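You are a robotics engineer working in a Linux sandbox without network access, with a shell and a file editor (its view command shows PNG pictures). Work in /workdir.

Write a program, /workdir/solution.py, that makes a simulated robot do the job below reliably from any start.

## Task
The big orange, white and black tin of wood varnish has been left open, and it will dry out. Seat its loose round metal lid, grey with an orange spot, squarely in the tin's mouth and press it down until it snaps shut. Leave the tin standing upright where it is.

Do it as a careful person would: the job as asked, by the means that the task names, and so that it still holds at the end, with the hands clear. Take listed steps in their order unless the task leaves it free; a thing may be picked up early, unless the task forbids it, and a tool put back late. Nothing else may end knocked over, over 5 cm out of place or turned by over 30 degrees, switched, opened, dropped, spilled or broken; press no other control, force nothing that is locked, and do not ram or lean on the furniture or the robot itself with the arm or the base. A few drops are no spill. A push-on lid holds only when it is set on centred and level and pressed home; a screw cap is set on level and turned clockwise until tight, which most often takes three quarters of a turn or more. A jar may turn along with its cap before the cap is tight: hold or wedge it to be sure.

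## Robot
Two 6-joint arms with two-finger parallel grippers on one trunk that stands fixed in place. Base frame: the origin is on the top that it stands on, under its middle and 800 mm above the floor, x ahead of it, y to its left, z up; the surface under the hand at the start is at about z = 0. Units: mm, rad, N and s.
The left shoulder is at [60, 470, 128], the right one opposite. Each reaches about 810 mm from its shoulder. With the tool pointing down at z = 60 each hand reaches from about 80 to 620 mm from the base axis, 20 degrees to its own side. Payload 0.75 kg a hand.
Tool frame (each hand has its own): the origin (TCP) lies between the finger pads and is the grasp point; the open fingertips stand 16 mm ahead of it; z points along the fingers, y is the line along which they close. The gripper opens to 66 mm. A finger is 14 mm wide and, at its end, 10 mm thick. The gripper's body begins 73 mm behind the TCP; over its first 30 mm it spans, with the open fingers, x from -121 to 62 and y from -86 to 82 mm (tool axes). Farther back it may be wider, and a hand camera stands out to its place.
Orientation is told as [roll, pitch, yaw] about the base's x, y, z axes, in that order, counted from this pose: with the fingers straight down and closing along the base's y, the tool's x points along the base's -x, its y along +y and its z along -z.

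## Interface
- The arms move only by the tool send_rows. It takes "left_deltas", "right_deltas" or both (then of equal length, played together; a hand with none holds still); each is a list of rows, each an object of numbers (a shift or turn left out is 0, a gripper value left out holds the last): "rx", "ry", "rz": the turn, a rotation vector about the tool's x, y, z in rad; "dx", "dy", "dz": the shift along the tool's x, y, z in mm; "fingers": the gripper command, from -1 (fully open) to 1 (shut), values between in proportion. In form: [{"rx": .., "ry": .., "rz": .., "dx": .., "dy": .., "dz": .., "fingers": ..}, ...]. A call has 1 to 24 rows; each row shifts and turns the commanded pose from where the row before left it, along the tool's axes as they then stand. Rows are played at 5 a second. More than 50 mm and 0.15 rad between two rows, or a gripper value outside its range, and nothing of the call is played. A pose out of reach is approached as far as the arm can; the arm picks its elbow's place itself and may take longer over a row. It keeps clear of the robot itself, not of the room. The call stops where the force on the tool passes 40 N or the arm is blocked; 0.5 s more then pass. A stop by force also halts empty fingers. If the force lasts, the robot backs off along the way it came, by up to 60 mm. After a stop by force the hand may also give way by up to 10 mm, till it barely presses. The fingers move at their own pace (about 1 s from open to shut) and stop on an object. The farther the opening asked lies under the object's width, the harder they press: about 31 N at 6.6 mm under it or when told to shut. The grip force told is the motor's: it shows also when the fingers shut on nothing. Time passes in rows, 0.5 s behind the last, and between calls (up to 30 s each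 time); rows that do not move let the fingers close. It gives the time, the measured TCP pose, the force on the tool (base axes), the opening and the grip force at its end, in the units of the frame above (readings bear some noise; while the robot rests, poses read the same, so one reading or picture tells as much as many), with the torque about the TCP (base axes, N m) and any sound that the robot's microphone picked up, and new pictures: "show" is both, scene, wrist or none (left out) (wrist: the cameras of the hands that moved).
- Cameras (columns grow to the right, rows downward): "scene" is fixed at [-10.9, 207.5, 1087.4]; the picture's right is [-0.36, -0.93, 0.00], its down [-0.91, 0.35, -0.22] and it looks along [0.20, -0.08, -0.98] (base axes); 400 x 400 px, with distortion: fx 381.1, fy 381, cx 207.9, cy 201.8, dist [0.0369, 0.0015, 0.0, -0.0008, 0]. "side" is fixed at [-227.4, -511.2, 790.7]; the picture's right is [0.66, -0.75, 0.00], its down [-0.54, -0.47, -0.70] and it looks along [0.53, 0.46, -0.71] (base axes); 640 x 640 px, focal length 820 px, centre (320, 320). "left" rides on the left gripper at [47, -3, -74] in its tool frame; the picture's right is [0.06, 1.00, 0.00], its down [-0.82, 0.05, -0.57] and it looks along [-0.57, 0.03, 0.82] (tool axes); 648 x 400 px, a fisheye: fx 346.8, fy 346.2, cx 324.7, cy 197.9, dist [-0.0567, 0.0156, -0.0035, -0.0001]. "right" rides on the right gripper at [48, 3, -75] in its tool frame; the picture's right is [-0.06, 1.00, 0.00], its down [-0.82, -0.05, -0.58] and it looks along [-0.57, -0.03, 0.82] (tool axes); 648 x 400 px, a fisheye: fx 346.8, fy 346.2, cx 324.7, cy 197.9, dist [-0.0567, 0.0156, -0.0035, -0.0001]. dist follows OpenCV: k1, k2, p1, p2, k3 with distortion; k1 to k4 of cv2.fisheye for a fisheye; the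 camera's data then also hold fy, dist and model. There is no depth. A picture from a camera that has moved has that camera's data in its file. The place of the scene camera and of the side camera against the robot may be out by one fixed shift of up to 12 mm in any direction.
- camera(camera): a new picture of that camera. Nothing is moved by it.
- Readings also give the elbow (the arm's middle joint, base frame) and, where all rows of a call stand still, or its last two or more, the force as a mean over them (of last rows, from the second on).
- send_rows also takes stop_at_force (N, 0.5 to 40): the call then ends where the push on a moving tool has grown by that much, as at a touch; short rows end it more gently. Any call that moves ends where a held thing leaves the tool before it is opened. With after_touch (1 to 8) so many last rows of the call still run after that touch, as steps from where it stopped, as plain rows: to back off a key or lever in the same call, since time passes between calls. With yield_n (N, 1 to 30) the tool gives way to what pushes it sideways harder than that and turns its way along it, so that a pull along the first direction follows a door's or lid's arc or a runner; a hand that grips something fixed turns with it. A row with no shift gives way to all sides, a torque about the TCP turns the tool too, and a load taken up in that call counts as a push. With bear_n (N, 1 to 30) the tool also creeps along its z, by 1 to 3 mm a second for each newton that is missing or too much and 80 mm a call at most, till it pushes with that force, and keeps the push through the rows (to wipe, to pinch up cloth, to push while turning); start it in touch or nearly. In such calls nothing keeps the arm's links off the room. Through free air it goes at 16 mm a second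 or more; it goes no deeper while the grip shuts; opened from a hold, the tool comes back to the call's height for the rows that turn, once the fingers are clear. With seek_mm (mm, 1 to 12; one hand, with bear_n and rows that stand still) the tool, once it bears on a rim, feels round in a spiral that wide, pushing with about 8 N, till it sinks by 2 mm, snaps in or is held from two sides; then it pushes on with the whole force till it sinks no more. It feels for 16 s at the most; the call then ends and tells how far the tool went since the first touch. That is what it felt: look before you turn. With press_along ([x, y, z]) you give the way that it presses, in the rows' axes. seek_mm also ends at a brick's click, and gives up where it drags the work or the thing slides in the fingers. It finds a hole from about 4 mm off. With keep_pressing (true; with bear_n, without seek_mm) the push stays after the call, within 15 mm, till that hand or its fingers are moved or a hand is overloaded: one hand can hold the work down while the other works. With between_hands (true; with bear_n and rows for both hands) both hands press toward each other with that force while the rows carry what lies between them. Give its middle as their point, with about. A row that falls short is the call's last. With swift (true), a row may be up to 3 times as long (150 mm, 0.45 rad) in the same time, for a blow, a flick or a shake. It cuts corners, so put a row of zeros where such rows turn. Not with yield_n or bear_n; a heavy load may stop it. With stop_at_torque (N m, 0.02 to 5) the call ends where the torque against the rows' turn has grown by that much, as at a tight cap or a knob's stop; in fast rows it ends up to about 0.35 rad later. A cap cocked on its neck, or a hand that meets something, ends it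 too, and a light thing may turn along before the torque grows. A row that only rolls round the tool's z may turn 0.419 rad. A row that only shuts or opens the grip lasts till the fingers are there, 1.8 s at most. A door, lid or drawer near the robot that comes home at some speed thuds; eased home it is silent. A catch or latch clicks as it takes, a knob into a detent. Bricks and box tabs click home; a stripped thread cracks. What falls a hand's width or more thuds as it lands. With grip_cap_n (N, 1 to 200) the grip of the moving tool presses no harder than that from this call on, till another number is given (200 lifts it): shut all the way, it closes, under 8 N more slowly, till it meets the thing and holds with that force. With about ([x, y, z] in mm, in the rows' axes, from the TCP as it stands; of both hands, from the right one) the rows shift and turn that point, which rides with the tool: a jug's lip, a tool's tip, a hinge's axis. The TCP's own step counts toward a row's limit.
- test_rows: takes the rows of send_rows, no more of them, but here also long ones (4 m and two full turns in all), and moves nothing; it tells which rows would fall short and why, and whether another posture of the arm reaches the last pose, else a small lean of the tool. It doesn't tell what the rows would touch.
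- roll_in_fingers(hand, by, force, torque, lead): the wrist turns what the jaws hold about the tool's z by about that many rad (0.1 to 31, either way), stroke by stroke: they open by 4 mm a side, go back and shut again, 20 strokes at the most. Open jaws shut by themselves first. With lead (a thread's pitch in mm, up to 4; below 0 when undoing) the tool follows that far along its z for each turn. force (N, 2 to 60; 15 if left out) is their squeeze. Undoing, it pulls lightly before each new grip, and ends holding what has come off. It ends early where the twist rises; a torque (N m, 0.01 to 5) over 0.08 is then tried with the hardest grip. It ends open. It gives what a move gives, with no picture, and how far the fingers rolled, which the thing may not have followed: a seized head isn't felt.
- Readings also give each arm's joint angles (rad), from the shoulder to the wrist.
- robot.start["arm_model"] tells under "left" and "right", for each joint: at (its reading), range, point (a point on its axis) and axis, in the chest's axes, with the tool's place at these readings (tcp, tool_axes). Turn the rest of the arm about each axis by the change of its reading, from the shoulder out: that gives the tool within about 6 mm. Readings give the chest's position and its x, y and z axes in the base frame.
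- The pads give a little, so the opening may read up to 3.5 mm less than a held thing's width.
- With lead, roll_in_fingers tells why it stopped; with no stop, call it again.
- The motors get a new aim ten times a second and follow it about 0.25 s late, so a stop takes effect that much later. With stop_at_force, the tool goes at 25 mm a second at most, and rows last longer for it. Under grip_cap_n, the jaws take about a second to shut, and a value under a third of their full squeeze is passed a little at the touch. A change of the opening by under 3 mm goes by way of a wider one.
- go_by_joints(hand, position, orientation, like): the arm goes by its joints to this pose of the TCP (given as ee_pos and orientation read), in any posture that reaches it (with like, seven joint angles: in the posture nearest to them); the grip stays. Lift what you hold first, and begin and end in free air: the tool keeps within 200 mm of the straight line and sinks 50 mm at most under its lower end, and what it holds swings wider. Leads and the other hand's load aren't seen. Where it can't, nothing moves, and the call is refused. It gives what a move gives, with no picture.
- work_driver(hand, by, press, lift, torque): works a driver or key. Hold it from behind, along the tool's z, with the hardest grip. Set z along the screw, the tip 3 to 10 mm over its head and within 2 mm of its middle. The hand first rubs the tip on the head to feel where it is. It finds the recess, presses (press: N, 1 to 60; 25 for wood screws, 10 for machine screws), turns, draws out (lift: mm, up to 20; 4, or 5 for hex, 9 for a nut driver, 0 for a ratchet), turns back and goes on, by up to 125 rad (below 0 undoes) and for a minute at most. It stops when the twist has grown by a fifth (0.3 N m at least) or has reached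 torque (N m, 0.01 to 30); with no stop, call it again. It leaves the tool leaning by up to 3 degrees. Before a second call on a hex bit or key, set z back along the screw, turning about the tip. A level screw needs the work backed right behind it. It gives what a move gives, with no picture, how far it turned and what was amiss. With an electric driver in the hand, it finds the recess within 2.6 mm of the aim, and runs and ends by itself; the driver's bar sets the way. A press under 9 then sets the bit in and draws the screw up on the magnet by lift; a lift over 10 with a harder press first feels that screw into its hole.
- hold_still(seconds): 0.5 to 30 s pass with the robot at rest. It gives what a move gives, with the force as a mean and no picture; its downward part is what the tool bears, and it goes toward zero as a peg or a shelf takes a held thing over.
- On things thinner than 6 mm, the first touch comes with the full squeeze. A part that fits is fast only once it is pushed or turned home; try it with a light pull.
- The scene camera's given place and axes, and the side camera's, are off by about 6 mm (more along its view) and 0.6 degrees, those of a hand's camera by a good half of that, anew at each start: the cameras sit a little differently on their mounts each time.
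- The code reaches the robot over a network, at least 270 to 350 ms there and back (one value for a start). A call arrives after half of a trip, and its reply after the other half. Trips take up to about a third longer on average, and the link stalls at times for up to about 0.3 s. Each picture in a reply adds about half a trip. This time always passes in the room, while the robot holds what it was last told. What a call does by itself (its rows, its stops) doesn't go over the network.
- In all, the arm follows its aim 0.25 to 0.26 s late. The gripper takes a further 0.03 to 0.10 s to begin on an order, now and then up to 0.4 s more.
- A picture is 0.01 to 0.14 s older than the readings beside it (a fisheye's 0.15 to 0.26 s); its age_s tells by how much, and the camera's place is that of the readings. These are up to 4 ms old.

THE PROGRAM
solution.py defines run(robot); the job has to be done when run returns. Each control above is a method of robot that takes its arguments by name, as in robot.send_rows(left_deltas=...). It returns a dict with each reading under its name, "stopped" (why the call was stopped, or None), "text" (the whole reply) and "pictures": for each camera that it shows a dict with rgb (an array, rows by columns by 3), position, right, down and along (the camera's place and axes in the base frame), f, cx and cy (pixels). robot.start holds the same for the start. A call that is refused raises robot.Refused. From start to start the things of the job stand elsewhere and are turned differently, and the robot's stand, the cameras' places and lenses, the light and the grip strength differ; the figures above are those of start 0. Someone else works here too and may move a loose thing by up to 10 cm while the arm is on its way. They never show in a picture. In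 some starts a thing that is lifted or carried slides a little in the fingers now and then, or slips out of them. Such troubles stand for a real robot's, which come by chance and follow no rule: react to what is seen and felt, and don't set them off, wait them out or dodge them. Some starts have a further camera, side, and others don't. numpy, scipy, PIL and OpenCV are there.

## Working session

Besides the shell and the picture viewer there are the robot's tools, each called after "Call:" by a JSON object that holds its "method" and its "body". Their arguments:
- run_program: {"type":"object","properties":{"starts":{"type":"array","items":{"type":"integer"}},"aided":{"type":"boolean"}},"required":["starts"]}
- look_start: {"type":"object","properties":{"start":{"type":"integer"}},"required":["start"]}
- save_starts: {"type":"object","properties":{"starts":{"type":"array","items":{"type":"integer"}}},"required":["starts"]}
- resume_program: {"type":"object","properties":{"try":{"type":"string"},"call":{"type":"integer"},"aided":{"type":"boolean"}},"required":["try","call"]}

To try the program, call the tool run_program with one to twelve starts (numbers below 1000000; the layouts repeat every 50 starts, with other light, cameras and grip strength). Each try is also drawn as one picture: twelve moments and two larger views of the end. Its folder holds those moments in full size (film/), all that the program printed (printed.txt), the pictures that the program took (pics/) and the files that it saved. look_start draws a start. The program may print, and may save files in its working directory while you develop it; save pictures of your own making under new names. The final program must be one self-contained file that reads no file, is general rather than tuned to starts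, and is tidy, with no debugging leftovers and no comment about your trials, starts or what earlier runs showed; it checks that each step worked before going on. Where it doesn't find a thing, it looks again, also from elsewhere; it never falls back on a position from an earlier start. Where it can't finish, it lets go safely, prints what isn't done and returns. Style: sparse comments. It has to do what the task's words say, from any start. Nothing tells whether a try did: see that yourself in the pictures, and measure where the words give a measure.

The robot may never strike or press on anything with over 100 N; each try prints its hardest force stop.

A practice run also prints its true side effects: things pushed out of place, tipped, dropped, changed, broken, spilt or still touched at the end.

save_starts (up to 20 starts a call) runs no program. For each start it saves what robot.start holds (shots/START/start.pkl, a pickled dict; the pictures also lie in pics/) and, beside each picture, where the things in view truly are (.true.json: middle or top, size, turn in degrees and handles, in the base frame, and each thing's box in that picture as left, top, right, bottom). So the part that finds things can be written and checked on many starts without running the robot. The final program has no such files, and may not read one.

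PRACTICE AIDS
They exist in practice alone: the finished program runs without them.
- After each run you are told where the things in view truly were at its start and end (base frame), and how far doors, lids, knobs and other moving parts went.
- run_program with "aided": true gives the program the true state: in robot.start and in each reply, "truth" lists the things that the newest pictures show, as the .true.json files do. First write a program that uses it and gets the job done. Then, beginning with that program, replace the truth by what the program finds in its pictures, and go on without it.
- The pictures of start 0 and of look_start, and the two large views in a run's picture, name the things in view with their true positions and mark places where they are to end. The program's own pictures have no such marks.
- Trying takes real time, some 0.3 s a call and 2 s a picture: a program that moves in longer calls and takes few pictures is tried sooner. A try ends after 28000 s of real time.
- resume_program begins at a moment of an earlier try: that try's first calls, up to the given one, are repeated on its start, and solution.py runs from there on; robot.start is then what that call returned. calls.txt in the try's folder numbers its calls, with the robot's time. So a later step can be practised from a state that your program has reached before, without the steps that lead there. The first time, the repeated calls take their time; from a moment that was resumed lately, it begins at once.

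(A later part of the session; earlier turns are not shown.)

```bash
cd /workdir && ls && wc -l src/* && cat dev/b.sh && cat dev/bf.sh && cat dev/ed.py
```

```text
__pycache__
dev
pics
runs
shots
solution.py
src
src_032
src_035
src_039
src_044
start0
v.png
   84 src/a_geo.py
  193 src/b_arm.py
  155 src/c_see.py
  152 src/d_find.py
  118 src/e_hand.py
  565 src/f_job.py
 1267 total
#!/bin/bash
# b.sh [extra dev files]: builds solution.py from src/ plus dev extras
cd /workdir/dev; cat ../src/[a-z]_*.py "$@" > /workdir/solution.py; python3 -m py_compile /workdir/solution.py
#!/bin/bash
# bf.sh "['slip','lid']" seed
cd /workdir/dev; sed "s/_FAULTS=FAULTS/_FAULTS=$1/; s/+SEED)/+$2)/" faults.py > /tmp/faults_.py; ./b.sh spy.py /tmp/faults_.py
def sub(p,a,b,n=1):
    p='/workdir/src/'+p; s=open(p).read(); assert s.count(a)==n,(p,a,s.count(a)); open(p,'w').write(s.replace(a,b))
def between(p,a,b,new):
    p='/workdir/src/'+p; s=open(p).read(); i=s.index(a); j=s.index(b,i) if b else len(s); open(p,'w').write(s[:i]+new+s[j:])
```

```bash
cd /workdir && cat src/f_job.py
```

```text
def tin_room(points, top):
    """How far the nearest of some points is from the tin."""
    points = points.reshape(-1, 3) - top
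    return np.maximum(np.hypot(points[:, 0], points[:, 1]) - TIN_R, points[:, 2]).min()


def held_at(point, place, R):
    """The pose that has a point of the tool at a place."""
    return place - R @ point, R


class Lever:
    """Poses for raising a flat lid about its foot, the edge that rests against the tin."""

    WIDTH = 48.0
    OUTER, BETWEEN, INNER = WIDTH / 2 + TIP_T, 0.0, -WIDTH / 2
    SPAN = 2 * LID_R

    def __init__(self, tin, toward, side):
        self.toward, self.side = toward, side
        self.foot = flat(tin) - toward * (TIN_R + 0.5)

    def pose(self, rise, lean, reach=SPAN, part=OUTER, push=0.0):
        R = frame(tipped(self.toward, lean), self.side * np.cross(UP, self.toward))
        place = self.foot + self.toward * push + reach * tipped(-self.toward, 90 + rise)
        return held_at(TIP + [0, self.side * part, 0], place, R)

    def arc(self, rises):
        """The outer corner of one finger pushes all the way, so that the lid stays clamped."""
        knots = [0, 2, 15, 30, 45, 60]
        columns = [-4, -4, -4, -4, 5, 25], [104, 104, 104, 104, 103, 102], [7, 9, 14, 18, 19, 19]
        poses = []
        for rise in rises:
            lean, reach, push = (np.interp(rise, knots, column) for column in columns)
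            poses.append(self.pose(rise, lean, reach, push=push))
        return poses

    def outline(self):
        return [self.pose(0, -4, self.SPAN + 15), self.pose(45, 5, push=19), self.pose(82, 48, push=15),
                self.pose(48, 44, self.SPAN - 22, self.INNER, 15)]

    def corner(self, pose, part=OUTER):
        return pose[0] + pose[1] @ (TIP + [0, self.side * part, 0]) - self.foot


class Job:
    BITE = 22.0  # how far the fingers reach in over the lid's edge
    PINCH = 24.0
    IN_PLACE = 8.0

    def __init__(self, robot):
        self.robot = robot
        self.arm, self.idle = Hand(robot, "right"), Hand(robot, "left")
        self.dice = np.random.default_rng(0)
        self.setbacks = self.drags = self.strokes = self.presses = self.returns = 0
        self.tin = self.home = self.hint = self.doubted = self.taken_at = None
        self.tables, self.tried = [], []
        self.scene_shift, self.astray = np.zeros(3), np.zeros(3)
        self.pressed = self.shut = False
        self.nudged = 0  # how far the hand may have moved the tin since the last look
        self.spot_side = 1

    def room(self, points):
        return min((table.room(points) for table in self.tables), default=np.inf)

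    def cost(self, poses, width):
        cost = self.arm.strain(poses, width)
        if np.isfinite(cost):
            points = self.arm.points(poses, width).reshape(-1, 3)
            cost += max(0, 20 - self.room(points[points[:, 2] < 20])) / 4
            cost += max(0, 10 - self.room(points[points[:, 2] < 60])) / 8
        return cost + 0.1 * np.linalg.norm(self.arm.ik(*poses[0]) - self.arm.aim)

    def best(self, plans, purpose):
        """The cheapest of some (cost, plan) pairs; after setbacks the choice varies."""
        plans = [(cost + 0.15 * self.setbacks * self.dice.random(), plan) for cost, plan in plans if np.isfinite(cost)]
        if not plans:
            raise Setback(f"no way to {purpose}")
        return min(plans, key=lambda pair: pair[0])[1]

    def scene(self):
        return View(self.robot.camera(camera="scene")["pictures"]["scene"], self.scene_shift)

    def look(self, target, sights, across=None):
        """Looks at a place along one of some (direction, distance) lines, the first being the best."""
        plans = []
        for rank, (direction, distance) in enumerate(sights):
            for roll in np.radians(np.arange(0, 360, 20)):
                pose = self.arm.aimed(target, direction, distance, roll)
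                askew = 0 if across is None else abs(heading(roll) @ across) / 50
                plans.append((self.cost([pose], MAX_OPEN) + askew + 0.7 * rank, pose))
        if not any(np.isfinite(cost) for cost, _ in plans):
            return None
        self.arm.travel(*self.best(plans, "look"), width=MAX_OPEN, wait=2, show="wrist")
        return self.arm.view()

    def look_down(self, place, other=None):
        """Looks from above at a place, or at two."""
        other = place if other is None else other
        sights = [(-UP, 300), (-UP, 250), (tipped(unit(flat(place - self.arm.shoulder)), 20), 280)]
        view = self.look(flat(place + other) / 2 + UP * 60, sights, flat(other - place))
        if not view:
            raise Setback("no way to look from above")
        return view

    def look_from(self, azimuth, aside=0, slants=(35, 25)):
        sights = [(tipped(-heading(azimuth), slant), distance) for slant in slants for distance in (280, 230)]
        return self.look(flat(self.tin) + heading(azimuth) * aside + UP * 70, sights)

    def note_tin(self, centre):
        """A move that the robot can't have caused gives the tin a new home."""
        centre = flat(centre) + UP * TIN_H
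        if self.home is not None and apart(centre, self.tin) > 10 + self.nudged:
            self.home = self.home + centre - self.tin
        self.tin, self.nudged = centre, 0

    def scan(self):
        """With the hand out of the way, finds the tin, a hint of the lid and the bare table."""
        self.arm.travel(*self.arm.rest())
        view, middle = self.scene(), np.array([250, -100, TIN_H])
        tin = find_tin(view, middle, 400, 1, 0.01, False)[0] or find_tin(view, middle, 400, 1, 0.01)[0]
        places = [np.array([x, y, TIN_H]) for x in (170, 380) for y in (-250, -70, 110)]
        while not tin and places:
            place = places.pop(0)
            tin = find_tin(self.look_down(place), place, 160, 36, 0.1)[0]
        if not tin:
            raise Setback("the tin is nowhere to be seen")
        self.note_tin(tin.centre)
        lid = find_lying(view, self.tin, 320, 1, 0.01)
        self.hint = lid.centre if lid else None
        self.tables[:1] = [Table(view, self.tin, lid)]

    def prepare(self):
        """Clears the other hand away, and calibrates the working arm on the tin."""
        arm = self.arm
        self.idle.travel(*self.idle.rest())
        self.scan()
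        covered = bool(find_tin(self.look_down(self.tin), self.tin, 66, 36, 0.1)[1])
        replies = [arm.reply]
        for azimuth in np.radians([75, 15, -45, 135, 45, 105]) * np.sign(arm.shoulder[1]):
            if len(replies) < 4 and self.look_from(azimuth):
                replies.append(arm.reply)
        arm.find_mount(replies)
        tin = self.tin
        for lift, lean in ((36, 0.1), (12, 0.04), (12, 0.03)):
            tin, spread = arm.find_offsets(replies, tin, covered, lift, lean)
        if spread > 4 + self.setbacks:
            raise Setback("the looks at the tin don't agree")
        self.scene_shift = self.scene_shift + tin - self.tin
        self.hint = None if self.hint is None else self.hint + tin - self.tin
        self.tables[0].view.eye = self.tables[0].view.eye + tin - self.tin
        self.tin, self.home = tin, tin - self.astray

    def change_hands(self, reach):
        """Hands the work over if the tin is beyond a reach, and nearer to the other arm."""
        if apart(self.tin, self.arm.shoulder) < max(reach, apart(self.tin, self.idle.shoulder) + 10):
            return False
        self.arm, self.idle = self.idle, self.arm
        self.astray, self.home = self.tin - self.home, None
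        return True

    def survey(self):
        """A fresh look at the tin and the lid. Returns the lid."""
        lid = self.find_from_above()
        if not lid:
            self.scan()
            lid = self.find_from_above() or self.look_around()
        if not lid:
            raise Setback("the lid is nowhere to be seen")
        self.hint = lid.centre
        return lid

    def find_from_above(self):
        view = self.look_down(self.tin, self.hint)
        tin, lid = find_tin(view, self.tin, 110, 12, 0.04)
        if not tin:
            return None
        self.note_tin(tin.centre)
        if not lid:
            lid = find_lying(view, tin.centre, 300, 12, 0.02)
            if lid:
                self.tables.append(Table(view, tin.centre, lid, 15))
        return lid and lid._replace(centre=flat(lid.centre) + UP * (FACE_Z + TIN_H * is_on_tin(lid)))

    def find_from_side(self, azimuth):
        view = self.look_from(azimuth, 45, (35, 25, 15, 5))
        if not view:
            return None
        tin = find_tin(view, self.tin, 25, 12, 0.04, False)[0]
        top = tin.centre if tin and abs(tin.centre[2] - TIN_H) < 8 else self.tin
        lid = find_leaning(view, top, LID_FACE) or find_lying(view, top, 300, 12, 0.02)
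        lid = lid or find_leaning(view, top, LEANING_BACK)
        return lid and lid._replace(centre=lid.centre + self.tin - top)

    def look_around(self):
        for azimuth in np.radians([-20, 50, -85, 115, -150]):
            lid = self.find_from_side(azimuth)
            if lid and is_leaning(lid):
                return self.find_from_side(bearing(lid.normal)) or lid
            if lid:
                self.hint = lid.centre
                return self.find_from_above()
        return None

    def tin_moved(self):
        tin = find_tin(self.scene(), self.tin, 110, 1, 0.01, False)[0]
        return bool(tin) and apart(tin.centre, self.tin) > 15

    def look_close(self, lid, pose, width):
        """Finds the lid from the posture that will touch it. A doubt calls for a fresh look, once for each place."""
        self.arm.travel(*self.arm.near(*pose), width=width, wait=2, show="wrist")
        found = find_again(self.arm.view(), lid)
        doubt = not found or apart(found.centre, lid.centre) > 12 or (lid.centre[2] < 20 and self.tin_moved())
        if doubt and (self.doubted is None or apart(self.doubted, lid.centre) > 4):
            self.doubted = lid.centre
            raise Setback("the close look doesn't show things where they were")
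        self.doubted = None
        return found or lid

    def levers(self, azimuth):
        for side in (1, -1):
            lever = Lever(self.tin, -heading(azimuth), side)
            yield self.cost(lever.outline(), Lever.WIDTH), lever

    def round_tin(self, lid, azimuth):
        """The way for a flat lid's middle to a place next to the tin."""
        start, away = bearing(lid.centre - self.tin), apart(lid.centre, self.tin)
        swing = wrapped(azimuth - start)
        steps = np.linspace(0, 1, int((abs(swing) * 130 + abs(away - 110)) / 8) + 2)
        bulge = min(1, abs(swing)) * max(0, 130 - away)
        return [flat(self.tin) + heading(start + swing * s) * (away + (110 - away) * s + bulge * np.sin(np.pi * s))
                for s in steps], swing

    def take_flat(self, lid):
        """Raises the lid where it lies if that is a good place for it, or else draws it to one."""
        start, away = bearing(lid.centre - self.tin), apart(lid.centre, self.tin)
        plans = []
        for azimuth in start + np.radians(np.arange(-170, 180, 10)):
            way, swing = self.round_tin(lid, azimuth)
            cost, lever = min(self.levers(azimuth), key=lambda pair: pair[0])
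            cost += sum(np.clip(2.5 - 6 * apart(lever.toward, other), 0, 2) for other in self.tried)
            ready = abs(swing) < 0.01 and away < 122
            if not ready:
                room = self.room(np.array(way[1:])) - LID_R
                cost += 1 + abs(swing) + np.clip(8 - room, 0, 30) / 6
            plans.append((cost, (ready, lever, way)))
        ready, lever, way = self.best(plans, "raise the lid")
        if ready:
            self.raise_flat(lid, lever)
        else:
            self.drag(lid, [place + UP * LID_T for place in way])

    def drag(self, lid, way):
        """Presses the shut fingers on the lid and draws it along a way."""
        arm, plans = self.arm, []
        outs = [unit(flat(place - self.tin)) for place in way]
        for lean in (0, 12, 24):
            for roll in np.radians(np.arange(0, 360, 30)):
                turns = [frame(tipped(-out, lean), turn(UP * roll) @ out) for out in outs]
                poses = [held_at(TIP, place, R) for place, R in zip(way, turns)]
                poses = [(p + UP * (LID_T - low), R) for (p, R), low in zip(poses, arm.points(poses, 0)[..., 2].min(1))]
                if tin_room(arm.points(poses, 0), self.tin) > 12:
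                    plans.append((self.cost(poses[::4] + poses[-1:], 0) + lean / 40, poses))
        poses = self.best(plans, "draw the lid along")
        fix = self.land(lid, *poses[0], 3)
        self.drags += 1
        fix = fix - UP * arm.stride() * min(1 + 0.6 * self.drags, 2.5)
        arm.follow([(p + fix, R) for p, R in poses], touching=True)
        arm.shift(UP * 30, step=10)
        self.hint = way[-1]

    def land(self, lid, p, R, force):
        """Presses the shut fingers on the lid with some force. Returns how far that is from the planned place."""
        fix = self.look_close(lid, (p - R[:, 2] * 120, R), 0).centre - lid.centre
        self.arm.move(p + fix + UP * 9, step=7)
        self.nudged = 35
        self.arm.bear_down(self.arm.touch_down(25) + force)
        return self.arm.goal()[0] - p

    def raise_flat(self, lid, lever):
        """Swings the lid up against the tin, lets it sink back onto the other finger and grips it."""
        arm = self.arm
        landing = apart(lid.centre, self.tin) - TIN_R + LID_R + 8
        p, R = lever.pose(0, -4, landing)
        fix = self.look_close(lid, (p + UP * 85 + lever.toward * 30, R), Lever.WIDTH).centre - lid.centre
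        lever.foot = lever.foot + fix
        arm.move(p + fix + UP * 40, R, step=10)
        arm.move(p + fix + UP * 9, R, step=7)
        arm.touch_down(20)
        arm.relax()
        lever.foot[2] += lever.corner(arm.pose())[2]
        self.tried.append(lever.toward)
        self.nudged = 35
        arm.move(*lever.arc([0])[0], step=4, touching=True)
        arm.follow(lever.arc(np.interp(np.arange(1, 13), [0, 4, 8, 12], [0, 2, 15, 30])), touching=True)
        corner = lever.corner(arm.pose())
        slid = corner @ lever.toward + np.sqrt(Lever.SPAN ** 2 - corner[2] ** 2) + 1.5
        arm.follow(lever.arc(np.linspace(32.5, 60, 12)), touching=True)
        lever.foot = lever.foot + lever.toward * slid
        reach = min(np.linalg.norm(lever.corner(arm.pose())), Lever.SPAN) - 2.5
        arm.follow([lever.pose(60 + 22 * s, 25 + 21 * s, reach) for s in np.arange(1, 9) / 8])
        for _ in range(2):
            arm.move(*lever.pose(65, 48, Lever.SPAN + 1, Lever.BETWEEN), step=4, wait=1)
        arm.move(*lever.pose(48, 44, Lever.SPAN - self.BITE, Lever.INNER), step=5)
        arm.move(*lever.pose(48, 42, Lever.SPAN - self.BITE, Lever.BETWEEN), step=5, width=0, wait=4, touching=True)
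        self.lift(UP * 40 - lever.toward * 30, lever.side if lid.edges is LID_FACE else -lever.side,
                  TIP + [0, 0, LID_R - self.BITE])

    def pinch(self, lid, top, side, flip, entry, pitch, splay):
        """Poses to look at a leaning lid, to start, to meet its edge and to grip it; and its middle in the hand."""
        level = unit(np.cross(UP, lid.normal))
        edge, back = (side * level * np.cos(a) + np.cross(lid.normal, level) * np.sin(a)
                      for a in np.radians([entry, pitch]))
        z = -back * np.cos(np.radians(splay)) - lid.normal * np.sin(np.radians(splay))
        R = frame(z, flip * np.cross(lid.normal, back))
        p = lid.centre + edge * LID_R + lid.normal * 3 - R @ TIP
        grip = p + z * self.BITE
        ease = np.clip(3 - tin_room(grip + hand_points(self.PINCH) @ R.T, top), 0, 12) * 1.3
        reach = self.BITE * back - LID_R * edge
        poses = [(p - z * 30 + lid.normal * 75, R), (p - z * 20, R), (p, R), (grip + lid.normal * ease, R)]
        return poses, TIP + [reach @ R[:, 0], 0, -reach @ back], ease

    def take_leaning(self, lid):
        """Pinches a leaning lid by its side, where the tin curves away behind it."""
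        arm, plans = self.arm, []
        for plan in itertools.product((1, -1), (1, -1), (20, 30, 40), (40, 50, 60, 70), (0, 10, 20)):
            poses, _, ease = self.pinch(lid, self.tin, *plan)
            entry, pitch, splay = plan[2:]
            room = tin_room(arm.points(poses[2:3], self.PINCH), self.tin)
            if room > 2 and pitch - entry <= 40 and arm.points(poses, self.PINCH)[..., 2].min() > 30:
                cost = max(0, 7 - room) / 3 + ease / 6 + splay / 20 + (pitch - entry) / 40
                plans.append((cost + self.cost(poses, self.PINCH), plan))
        plan = self.best(plans, "pinch the lid")
        found = self.look_close(lid, self.pinch(lid, self.tin, *plan)[0][0], self.PINCH)
        (_, start, edge, grip), middle, _ = self.pinch(found, self.tin + found.centre - lid.centre, *plan)
        arm.move(start[0] - start[1][:, 2] * 10, start[1], step=15)
        arm.move(*start, step=5)
        self.nudged = 35
        arm.follow(arm.line(*edge, step=6) + arm.line(*grip, step=5, start=edge), touching=True)
        arm.grip(0)
        side = np.sign(grip[1][:, 1] @ lid.normal)
        self.lift(UP * 25 + flat(lid.normal) * 30, side if lid.edges is LID_FACE else -side, middle)

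    def lift(self, by, spot_side, middle):
        self.taken_at = self.arm.goal()
        self.arm.shift(by, step=8, wait=1)
        if not self.arm.holds():
            raise Setback("the fingers didn't get the lid")
        self.spot_side = spot_side
        self.arm.load = middle + ring(LID_R, 0, ANY).at[:, [0, 2, 1]]

    def find_held(self):
        """Finds the lid in the fingers, where it may have slid, by its place against the tin."""
        arm, view = self.arm, self.scene()
        p, R = arm.pose()
        places = TIP + grid(np.zeros(3), LID_R + 8, 2)[:, [0, 2, 1]]
        lid = view.fit(SPOT, view.search(SPOT, p + places @ R.T, R[None, :, 1] * self.spot_side), 0.01, 1)
        if not has_spot(view, lid):
            return
        tin = fit_open(view.without(outline(lid, LID_R), 1), self.tin, 20, 1, 0.01)
        seen = lid.centre + (self.tin - tin.centre) * (tin.score > 0.5)
        slid = ((seen - p) @ R - arm.load.mean(0)) * [1, 0, 1]
        if np.linalg.norm(slid) > 6:
            arm.load = arm.load + slid

    def lay_pose(self, top, out, pitch):
        """Holds the lid just over the rim, as near the middle as the lower finger allows."""
        z = tipped(-out, 90 - pitch)
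        R = frame(z, self.spot_side * np.cross(UP, z))
        middle = self.arm.load.mean(0)
        jut, edge = unit(flat(R @ (TIP - middle))), (self.arm.load - middle) @ R.T
        fingers = np.vstack([hand_points(width) for width in (4, 20, 36)]) @ R.T
        for offset in range(10, 46):
            over_rim = np.linalg.norm(edge + jut * offset, axis=1) > MOUTH_R - 3
            p = top + jut * offset + UP * (LID_T / 2 + 2.5 - edge[over_rim, 2].min()) - R @ middle
            if tin_room(p + fingers, top) > 10:
                break
        return p, R

    def lay(self):
        """Lays the held lid on the tin, spot up and jutting out toward the hand."""
        arm, plans = self.arm, []
        for azimuth in np.radians(np.arange(0, 360, 15)):
            for pitch in (13, 17, 21):
                p, R = self.lay_pose(self.tin, heading(azimuth), pitch)
                hover = arm.near(p + heading(azimuth) * 60 + UP * 110 + R[:, 0] * 17, R)
                cost = self.cost([hover, (p, R)], 54) + pitch / 8
                if np.isfinite(cost):
                    cost += self.awkward(p + R @ arm.load.mean(0) - self.tin) / 2
                    plans.append((cost, (hover, heading(azimuth), pitch)))
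        hover, out, pitch = self.best(plans, "lay the lid on")
        arm.travel(*hover, wait=2, show="wrist")
        p, R = arm.pose()
        tin = fit_open(arm.view().without(p + arm.load @ R.T, 6), self.tin, 120, 3, 0.04)
        if tin.score < 0.42:
            self.scan()
            raise Setback("the tin isn't where it was")
        if not arm.holds():
            raise Setback("the lid has slipped out")
        self.note_tin(tin.centre)
        self.find_held()
        p, R = self.lay_pose(tin.centre, out, pitch)
        arm.move(p + UP * 30, R, step=15)
        self.nudged, self.hint = 35, None
        for _ in range(3):
            arm.move(p + UP * 12, step=6)
            arm.move(p, step=4, wait=1, touching=True)
            height = arm.pose()[0][2]
            arm.grip(20)
            if arm.pose()[0][2] < height + 2.5:
                return self.let_go(out)
            arm.grip(0)  # the lower finger met the rim
            arm.shift(UP * 12, step=6, touching=True)
            p = p + out * 7
        raise Setback("the rim is in the fingers' way")

    def let_go(self, out):
        self.arm.load = self.arm.load[:0]
        for width in (36, 52):
            self.arm.grip(width)
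        self.arm.shift(out * 40, step=8)

    def stroke(self, penalty, start, end, width):
        return penalty + self.cost([(start[0] + UP * 45, start[1]), start, end], width), (start, end)

    def push(self, lid, start, end, width):
        """Pushes from one pose to another, just under the rim. Returns the direction."""
        arm, (p, R), end = self.arm, start, end[0]
        fix = self.look_close(lid, held_at(TIP, lid.centre - R[:, 2] * 110, R), width).centre - lid.centre
        arm.move(p + fix + UP * 45, R, step=20)
        arm.move(p + fix, step=10)
        self.nudged, self.hint = apart(p, end), None
        ahead = unit(end - p)
        arm.move(end + fix, step=3, wait=1, touching=True)
        arm.shift(ahead * np.clip(arm.lag() @ ahead, 0, 8), step=3, wait=1, touching=True)
        return ahead

    def squarings(self, jut):
        """Strokes in which the open fingers push a jutting lid in, until both their tips meet the tin.

        The tips lead, so that the lid stays loose and a little short of the mouth while the tin is felt.
        """
        meet, clear = np.sqrt(TIN_R ** 2 - (MAX_OPEN / 2) ** 2), np.hypot(*jut[:2]) + 14
        for swerve, flip, lean in itertools.product((0, -0.3, 0.3, -0.6, 0.6), (1, -1), (13, 9)):
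            out = heading(bearing(jut) + swerve)
            R = frame(tipped(-out, lean), flip * out)
            p, R = held_at([1 - 5 * flip, 0, TIP_Z], self.tin + out * meet - UP * 9, R)
            yield self.stroke(4 * abs(swerve) + (13 - lean) / 4, (p + out * clear, R), (p - out * 4, R), MAX_OPEN)

    def awkward(self, jut):
        return min(6, *(cost for cost, _ in self.squarings(jut)))

    def centre(self, lid):
        """Squares the lid with the rim, or first draws it round to a side where that can be done."""
        jut = flat(lid.centre - self.tin)
        if self.awkward(jut) < 6:
            self.push(lid, *self.best(self.squarings(jut), "centre the lid"), MAX_OPEN)
            self.arm.shift(UP * 21, step=3, touching=True)  # the rising tips leave the lid flush with the wall
            self.strokes += 1
            return
        sides = [heading(bearing(jut) + swing) * 25 for swing in np.radians([45, -45, 70, -70, 95, -95])]
        way = min(sides, key=self.awkward) - jut
        self.land(lid, *self.upright(self.tin - way / 2 + UP * FACE_Z), 3)
        self.arm.shift(way - UP, step=5, touching=True)
        self.arm.shift(UP * 35, step=6)

    def upright(self, place):
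        poses = [held_at(TIP, place, frame(-UP, heading(roll))) for roll in np.arange(12) * np.pi / 6]
        return self.best([(self.cost([pose], 0), pose) for pose in poses], "press on the lid")

    def press(self, lid):
        """Presses the lid home. With no snap heard, wipes over it: the next look shows if it is still loose."""
        arm = self.arm
        self.land(lid, *self.upright(lid.centre), min(18 + 4 * self.presses, 28))
        arm.follow([], wait=3)
        self.presses += 1
        if "snap" not in arm.heard:
            start = arm.pose()[0]
            while apart(arm.pose()[0], start) < 10:
                if apart(arm.goal()[0], start) > 30:
                    raise Setback("the fingers are stuck on the lid")
                arm.shift(heading(0) * 6, step=2, touching=True)
        self.pressed = True
        arm.shift(UP * 35, step=6)

    def put_back(self, lid):
        """The shut fingers slide the tin back to where it stood."""
        way, plans = self.home - self.tin, []
        for swerve, roll, lean in itertools.product((0, -0.35, 0.35, -0.7, 0.7), np.arange(8) * np.pi / 4, (0, 12, 24)):
            ahead = heading(bearing(way) + swerve)
            R = frame(tipped(-ahead, lean), turn(UP * roll) @ ahead)
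            p, R = held_at(TIP, self.tin - ahead * (TIN_R + 6 + lean / 4) - UP * 14, R)
            start, end = p - ahead * 17, p + ahead * (way @ ahead)
            plans.append(self.stroke(5 * abs(swerve) + lean / 12 + abs(np.sin(2 * roll)) / 2, (start, R), (end, R), 0))
        self.returns += 1
        ahead = self.push(lid, *self.best(plans, "slide the tin back"), 0)
        self.arm.shift(-ahead * 18, step=4)

    def step(self):
        """Does the next thing that the job needs. Returns True when nothing is left to do."""
        if self.home is None:
            self.prepare()
        if self.carries():
            self.lay()
            return False
        lid = self.survey()
        offset, on_tin = apart(lid.centre, self.tin), is_on_tin(lid)
        self.shut = self.pressed = self.pressed and on_tin and offset < 6
        juts = on_tin and not self.shut and offset > min(1.8 + 0.4 * self.strokes, 3.2)
        far_will_do = not on_tin or juts and self.awkward(lid.centre - self.tin) < 2
        if self.change_hands(600 if far_will_do else 480):
            return False
        if not on_tin:
            self.take_leaning(lid) if is_leaning(lid) else self.take_flat(lid)
        elif juts:
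            self.centre(lid)
        elif not self.shut:
            self.press(lid)
        elif apart(self.tin, self.home) > self.IN_PLACE and self.returns < 5:
            self.put_back(lid)
        else:
            return True
        return False

    def carries(self):
        if not self.arm.holds():
            self.arm.load = self.arm.load[:0]
        return len(self.arm.load) > 0

    def back_off(self):
        if self.arm.lacking(self.arm.goal()) > 5:
            self.arm.shift(-self.arm.goal()[1][:, 2] * 35 + UP * 8, step=8, touching=True)

    def withdraw(self):
        """Puts the lid back if it is still in the fingers, and takes the hand away."""
        if self.carries():
            p, R = self.taken_at
            self.arm.travel(p, R)
            self.arm.grip(20)
            self.let_go(-R[:, 2])
        self.arm.travel(*self.arm.rest())

    def attempt(self, action):
        try:
            return action()
        except Setback as setback:
            print(f"Setback: {setback}")
            self.setbacks += 1
            if action != self.back_off:
                self.attempt(self.back_off)
            return False

    def do(self):
        for _ in range(30):
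            if self.attempt(self.step) or self.setbacks > 7:
                break
        self.attempt(self.withdraw)
        astray = np.linalg.norm(self.astray if self.home is None else self.tin - self.home)
        print("The lid is shut." if self.shut else "Not done: the lid is not shut on the tin.")
        if astray > self.IN_PLACE:
            print(f"Not done: the tin stands about {astray:.0f} mm from where it stood.")


def run(robot):
    Job(robot).do()
```

```bash
cd /workdir && cat src/a_geo.py src/b_arm.py src/e_hand.py
```

```text
"""Shuts an open tin of varnish with its push-on lid.

The lid is wider than the gripper opens, so it is gripped by its edge: a leaning lid as it stands, a flat one after
it has been swung up against the tin. It is laid on the rim, squared with the open fingers and pressed home.
Each step is chosen from a fresh look, which also checks the step before.
"""
import copy
import itertools
from collections import namedtuple

import cv2
import numpy as np
from scipy.optimize import least_squares
from scipy.spatial.transform import Rotation

UP = np.array([0.0, 0.0, 1.0])
TIN_R, TIN_H = 53.0, 117.0
LID_R, LID_T = 52.0, 4.0
SPOT_R, EDGE_R, FACE_Z = 16.3, 49.9, 3.0
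MOUTH_R, RIM_R, BODY_R, FOOT_R = 45.7, 53.2, 51.9, 52.0
BAND_Z = -3.8
TIP_X, TIP_Z, TIP_T = 3.5, 17.0, 8.3
TIP = np.array([TIP_X, 0, TIP_Z])
MAX_OPEN = 66.0
POST_R, POST_SLANT = 55.0, 0.33  # the camera post between the arms leans back
SAFE_Z = 160.0


class Setback(Exception):
    """A step did not go as planned; the job goes on from a fresh look."""


def unit(v):
    v = np.asarray(v, float)
    return v / np.linalg.norm(v)


def flat(v):
    return np.array([v[0], v[1], 0.0])


def heading(angle):
    return np.array([np.cos(angle), np.sin(angle), 0.0])


def bearing(v):
    return np.arctan2(v[1], v[0])


def wrapped(angle):
    return (angle + np.pi) % (2 * np.pi) - np.pi


def apart(a, b):
    return float(np.hypot(a[0] - b[0], a[1] - b[1]))


def turn(vector):
    return Rotation.from_rotvec(vector).as_matrix()


def turn_of(R):
    return Rotation.from_matrix(R).as_rotvec()


def frame(z, x):
    z = unit(z)
    x = unit(np.asarray(x, float) - z * np.dot(x, z))
    return np.column_stack([x, np.cross(z, x), z])


def facing(normal):
    """The smallest turn that takes the vertical to a normal."""
    x, y, z = normal
    k = 1 / (1 + z)
    return np.array([[1 - k * x * x, -k * x * y, x], [-k * x * y, 1 - k * y * y, y], [-x, -y, z]])


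def tipped(direction, degrees):
    """Straight down, swung toward a level direction."""
    a = np.radians(degrees)
    return direction * np.sin(a) - UP * np.cos(a)


def block(xs, ys, zs):
    axes = [np.linspace(a, b, int((b - a) / 25) + 2) for a, b in (xs, ys, zs)]
    return np.stack(np.meshgrid(*axes), -1).reshape(-1, 3)


HAND_BODY = np.vstack([
    block((-38, 38), (-86, 86), (-100, -73)),
    block((35, 62), (-14, 14), (-90, -62)),
    block((-121, -40), (-25, 25), (-140, -85)),
    block((-35, 35), (-35, 35), (-260, -100)),
])


def hand_points(width):
    fingers = [(x, side * y, TIP_Z - d)
               for d in (0, 8, 16, 28, 42, 57, 75) for side in (-1, 1)
               for x in (-2 - 0.17 * d, TIP_X, 9 + 0.33 * d)
               for y in (width / 2, width / 2 + TIP_T + 0.47 * min(d, 57))]
    return np.vstack([fingers, HAND_BODY])


class Arm:
    """One arm: its kinematics, and moves that allow for the lag of its joints."""

    PLAY = np.array([3.5, 17.5, 9.0, 4.0, 5.0, 4.5]) / 1000
    LOW = np.array([-2.9, -1.55, -1.2, -2.98, 0.15, -2.98])
    HIGH = np.array([2.9, 1.35, 1.25, 2.98, 2.16, 2.98])
    FLANGE = np.array([[0.0, 0, 1], [0, 1, 0], [-1, 0, 0]])

    def __init__(self, robot, side):
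        self.robot, self.side, self.reply = robot, side, robot.start
        model = robot.start["arm_model"][side]
        joints = np.array(model["point"])
        self.shoulder = joints[1] + robot.start["chest position"]
        self.upper = np.linalg.norm(joints[3] - joints[1])
        self.fore = np.linalg.norm(joints[5] - joints[3])
        self.hand = np.linalg.norm(model["tcp"] - joints[5])
        self.offset = np.zeros(6)  # the true joint angles less those read
        self.bias = np.zeros(6)
        self.width = MAX_OPEN
        self.heard = ""
        self.anchor()

    def anchor(self):
        self.sent = self.told(self.reply)
        self.aim = self.joints()
        self.slack = np.zeros(6)

    def read(self, name):
        return self.reply[f"{self.side}_{name}"]

    def told(self, reply):
        R = Rotation.from_euler("xyz", reply[f"{self.side}_orientation"]).as_matrix()
        return np.array(reply[f"{self.side}_ee_pos"], float), R @ np.diag([-1.0, 1, -1])

    def joints(self, reply=None):
        return self.ik(*self.told(reply or self.reply)) + self.offset

    def pose(self, reply=None):
        return self.fk(self.joints(reply))

    def goal(self):
        return self.fk(self.aim)

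    def links(self, q):
        swing = turn([0, 0, q[0]])
        elbow = self.shoulder + swing @ turn([0, q[1], 0])[:, 2] * self.upper
        fore = swing @ turn([0, q[1] + q[2], 0])
        R = fore @ Rotation.from_euler("XYX", q[3:]).as_matrix() @ self.FLANGE
        return elbow, elbow + fore[:, 0] * self.fore, R

    def fk(self, q):
        _, wrist, R = self.links(q)
        return wrist + R[:, 2] * self.hand, R

    def ik(self, p, R):
        a, b = self.upper, self.fore
        w = p - R[:, 2] * self.hand - self.shoulder
        d = np.clip(np.linalg.norm(w), 20, a + b - 0.01)
        q0 = bearing(w)
        q1 = np.arctan2(np.hypot(w[0], w[1]), w[2]) - np.arccos((a * a + d * d - b * b) / (2 * a * d))
        q2 = np.arcsin((a * a + b * b - d * d) / (2 * a * b))
        G = (turn([0, 0, q0]) @ turn([0, q1 + q2, 0])).T @ R @ self.FLANGE.T
        bend = np.arccos(np.clip(G[0, 0], -1, 1))
        return np.array([q0, q1, q2, np.arctan2(G[1, 0], -G[2, 0]), bend, np.arctan2(G[0, 1], G[0, 2])])

    def margin(self, q):
        both = np.array([q, q - self.offset])
        return min((both - self.LOW).min(), (self.HIGH - both).min())

    def nearest(self, p, R, spare=0.0, like=0.0):
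        """The joints for a pose; where they run out, the tool tilts instead."""
        low, high = self.LOW + self.offset.clip(0) + spare, self.HIGH + self.offset.clip(None, 0) - spare
        q = like + wrapped(self.ik(p, R) - like)
        if (q == q.clip(low, high)).all():
            return q

        def misses(q):
            place, axes = self.fk(q)
            return np.r_[place - p, 40 * turn_of(R.T @ axes)]

        return least_squares(misses, q.clip(low, high), bounds=(low, high), max_nfev=25).x

    def near(self, p, R):
        return self.fk(self.nearest(p, R, 0.12))

    def rows_to(self, p, R):
        q = self.nearest(p, R, like=self.aim)
        self.slack = np.clip(self.slack + (q - self.aim) / 0.0005, -1, 1)
        self.aim = q
        p, R = self.fk(q - self.offset + self.PLAY * self.slack + self.bias)
        p0, R0 = self.sent
        spin = turn_of(R0.T @ R)
        n = int(max(np.linalg.norm(p - p0) / 49, np.linalg.norm(spin) / 0.148)) + 1
        self.sent = p, R
        rows = []
        for k in range(n):
            step = np.r_[(R0 @ turn(spin * k / n)).T @ (p - p0) / n, spin / n]
            rows.append(dict(zip(("dx", "dy", "dz", "rx", "ry", "rz"), map(float, step))))
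        return rows

    def follow(self, poses, width=None, wait=0, touching=False, show=None, **options):
        """Plays poses, one a row. Moves in free air teach the bias of the joints."""
        rows = [row for p, R in poses for row in self.rows_to(p, R)]
        rows += [{"dx": 0.0} for _ in range(wait)]
        if width is not None:
            self.width = width
            rows[0]["fingers"] = float(1 - 2 * width / MAX_OPEN)
        while rows:
            part, rows = rows[:24], rows[24:]
            if show and not rows:
                options["show"] = show
            try:
                self.reply = self.robot.send_rows(**{f"{self.side}_deltas": part}, **options)
            except self.robot.Refused as refusal:
                self.anchor()
                raise Setback(f"a move was refused: {refusal}")
            self.heard += str(self.reply.get("heard") or "")
            if self.reply["stopped"] or "out of reach" in self.reply["text"]:
                self.anchor()
                raise Setback(f"the arm was stopped: {self.reply['stopped'] or 'out of reach'}")
        if poses and not touching:
            self.bias = np.clip(self.bias + 0.7 * (self.aim - self.joints()), -0.03, 0.03)

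    def line(self, p, R=None, step=30.0, start=None):
        p0, R0 = start or self.goal()
        spin = turn_of(R0.T @ (R0 if R is None else R))
        n = int(max(np.linalg.norm(p - p0) / step, np.linalg.norm(spin) / min(0.12, step / 100))) + 1
        return [(p0 + (p - p0) * k / n, R0 @ turn(spin * k / n)) for k in range(1, n + 1)]

    def move(self, p, R=None, step=30.0, **options):
        self.follow(self.line(np.asarray(p, float), R, step), **options)

    def shift(self, by, step=30.0, **options):
        self.move(self.goal()[0] + by, None, step, **options)

    def grip(self, width, **options):
        rows = int(abs(width - self.read("opening")) / 13) + 3
        self.follow([], width=width, wait=rows, **options)

    def lag(self):
        return self.goal()[0] - self.pose()[0]

    def stride(self):
        """A step down that adds a few newtons to a touch, by how much the arm gives in this posture."""
        elbow, wrist, _ = self.links(self.aim)
        levers = [apart(self.goal()[0], joint) for joint in (self.shoulder, elbow, wrist)]
        return float(np.clip(np.square(levers) @ (2.8 / np.array([265e3, 227e3, 37e3])), 1.0, 2.1))

    def touch_down(self, reach):
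        """Sinks in short steps until the tool rests on something. Returns the force read before that."""
        stride, lags, forces = self.stride(), [self.lag()[2]], [self.read("ft_force")[2]]
        for _ in range(int(reach / stride)):
            self.shift(-UP * stride, touching=True)
            lags.append(self.lag()[2])
            forces.append(self.read("ft_force")[2])
            unloaded, held_up = np.median(forces[:-1]), max(lags) - lags[-1] > 1.25 * stride
            if forces[-1] - unloaded > (3 if held_up else 7):
                return unloaded
        raise Setback("the fingers found nothing under them")

    def bear_down(self, force):
        """Sinks on in short steps until the force reads that high."""
        for _ in range(16):
            if self.read("ft_force")[2] > force:
                return
            self.shift(-UP * 0.7 * self.stride(), touching=True)

    def relax(self):
        """Makes the place that the tool has come to its goal."""
        self.aim = self.ik(self.pose()[0], self.goal()[1])


class Hand(Arm):
    """An arm with its camera, which picks its own poses and ways around the tin."""

    CAMERA = np.array([48.0, 3.0, -75.0])
    SIGHT = frame([-np.sin(0.28), 0, np.cos(0.28)], [1, 0, 0])

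    def __init__(self, robot, side):
        super().__init__(robot, side)
        self.mount = np.zeros(3)
        self.load = np.zeros((0, 3))

    def points(self, poses, width):
        shape = np.vstack([hand_points(width), self.load])
        return np.array([p + shape @ R.T for p, R in poses])

    def strain(self, poses, width, least=0.03):
        """How near some poses come to the joints' ends and to the robot itself; infinite if too near."""
        joints = np.array([self.ik(p, R) for p, R in poses])
        margin = min(map(self.margin, joints))
        if margin < least or np.abs(np.diff(joints, axis=0)).max(initial=0) > 2:
            return np.inf
        x, y, z = self.points(poses, width).reshape(-1, 3).T
        post = np.hypot(x + POST_SLANT * np.maximum(z - 100, 0), y) - np.interp(z, (65, 110), (POST_R, 22))
        gap = min(post.min(), np.hypot(x - self.shoulder[0], y - self.shoulder[1]).min() - 80)
        return np.inf if gap < 15 else 5 * max(0, 0.4 - margin) + max(0, 50 - gap) / 25

    def lacking(self, pose):
        return max(0, SAFE_Z - self.points([pose], MAX_OPEN)[..., 2].min())

    def raised(self, p, R):
        return p + UP * self.lacking((p, R)), R

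    def sweep(self, p, R):
        """The way to a pose by the joints, over the top of the things on the table."""
        goal, way = self.nearest(p, R), []
        for s in np.linspace(0, 1, int(np.linalg.norm(goal - self.aim) / 0.11) + 2)[1:]:
            q = self.aim + (goal - self.aim) * s
            for _ in range(3):
                q[:3] += (self.ik(*self.raised(*self.fk(q))) - q)[:3] * 0.7
            way.append(self.near(*self.fk(q)))
        return way

    def travel(self, p, R, width=None, **options):
        if self.lacking(self.goal()) > 5:
            self.move(*self.raised(*self.goal()), step=20)
        above = self.raised(p, R)
        if not np.isfinite(self.strain(self.sweep(*above), self.width, -0.1)):
            self.follow(self.sweep(*self.rest()))
        self.follow(self.sweep(*above) + self.line(p, R, 12, above), width, **options)

    def rest(self):
        return self.shoulder + [250, -20 * np.sign(self.shoulder[1]), 180], frame(-UP, [-1, 0, 0])

    def aimed(self, target, direction, distance, roll):
        R = frame(direction, heading(roll)) @ self.SIGHT.T
        return target - direction * distance - R @ self.CAMERA, R

    def holds(self):
        return self.width == 0 and 1.2 < self.read("opening") < 9

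    def view(self, reply=None):
        reply = reply or self.reply
        (p0, R0), (p, R) = self.told(reply), self.pose(reply)
        view = View(reply["pictures"][self.side], p - R @ R0.T @ p0 + R @ self.mount, R @ R0.T)
        half = reply[f"{self.side}_opening"] / 2
        finger = [(x, half + y, TIP_Z - d)
                  for d in (0, 45) for x in (-2 - 0.17 * d, 9 + 0.33 * d) for y in (0, 2 + 0.55 * d)]
        for part in (np.array(finger), block((-20, 24), (half, half + 42), (-60, -42))):
            for side in (-1, 1):
                view = view.without(p + part * [1, side, 1] @ R.T, 4)
        return view

    def find_mount(self, replies):
        """Where the camera truly sits, from where it sees the fingertips."""
        shifts = []
        for reply in replies:
            p, R = self.told(reply)
            view = View(reply["pictures"][self.side], -R.T @ p, R.T)
            edges = finger_edges(reply[f"{self.side}_opening"])
            rough = view.search(edges, grid(np.zeros(3), 11, 1, np.arange(-10.5, 11, 1.5)), reach=0.8)
            tips = view.fit(edges, rough, 1e-4, reaches=(1.2, 0.8, 0.6, 0.6))
            if tips.score > 0.75:
                shifts.append(-tips.centre)
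        if shifts:
            self.mount = np.median(shifts, 0)

    def find_offsets(self, replies, near, covered, lift, lean):
        """Fits the joints' offsets to several looks at the tin. Returns the tin's place, and their spread in mm."""
        marks = []
        for reply in replies:
            view, (p, R) = self.view(reply), self.pose(reply)
            for k, found in enumerate(find_tin(view, near, 30 + lift, lift, lean, covered)):
                if found and found.score > 0.5:
                    ray = unit(found.centre - view.eye)
                    marks.append((k, self.joints(reply) - self.offset, (found.centre - p) @ R, found.normal @ R, ray))
        if len(marks) < 2:
            raise Setback("the hand's camera doesn't find the tin")

        def misses(x):
            out = []
            for k, q, centre, normal, ray in marks:
                p, R = self.fk(q + x[:6])
                miss = p + R @ centre - np.r_[x[6 + 2 * k:8 + 2 * k], TIN_H + k * FACE_Z]
                out += [(miss - ray * (miss @ ray) / 2) / 2, (R @ normal)[:2] / (0.06 if ray[2] < -0.92 else 0.02)]
            return np.concatenate(out)

        def errors(x):
            out, likely = misses(x), [0.02, 0.02, 0.02, 0.06, 0.04, 0.06]
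            return np.r_[out / (1 + out ** 2 / 2) ** 0.25, x[:6] / likely, (x[6:8] - x[8:]) / 100]

        x = least_squares(errors, np.r_[self.offset, near[:2], near[:2]], x_scale="jac").x
        self.aim = self.aim + x[:6] - self.offset
        self.offset = x[:6]
        spread = np.sort(2 * np.linalg.norm(misses(x).reshape(-1, 5)[:, :3], axis=1))
        return np.r_[x[6:8], TIN_H], spread[-1 - len(marks) // 4]
```

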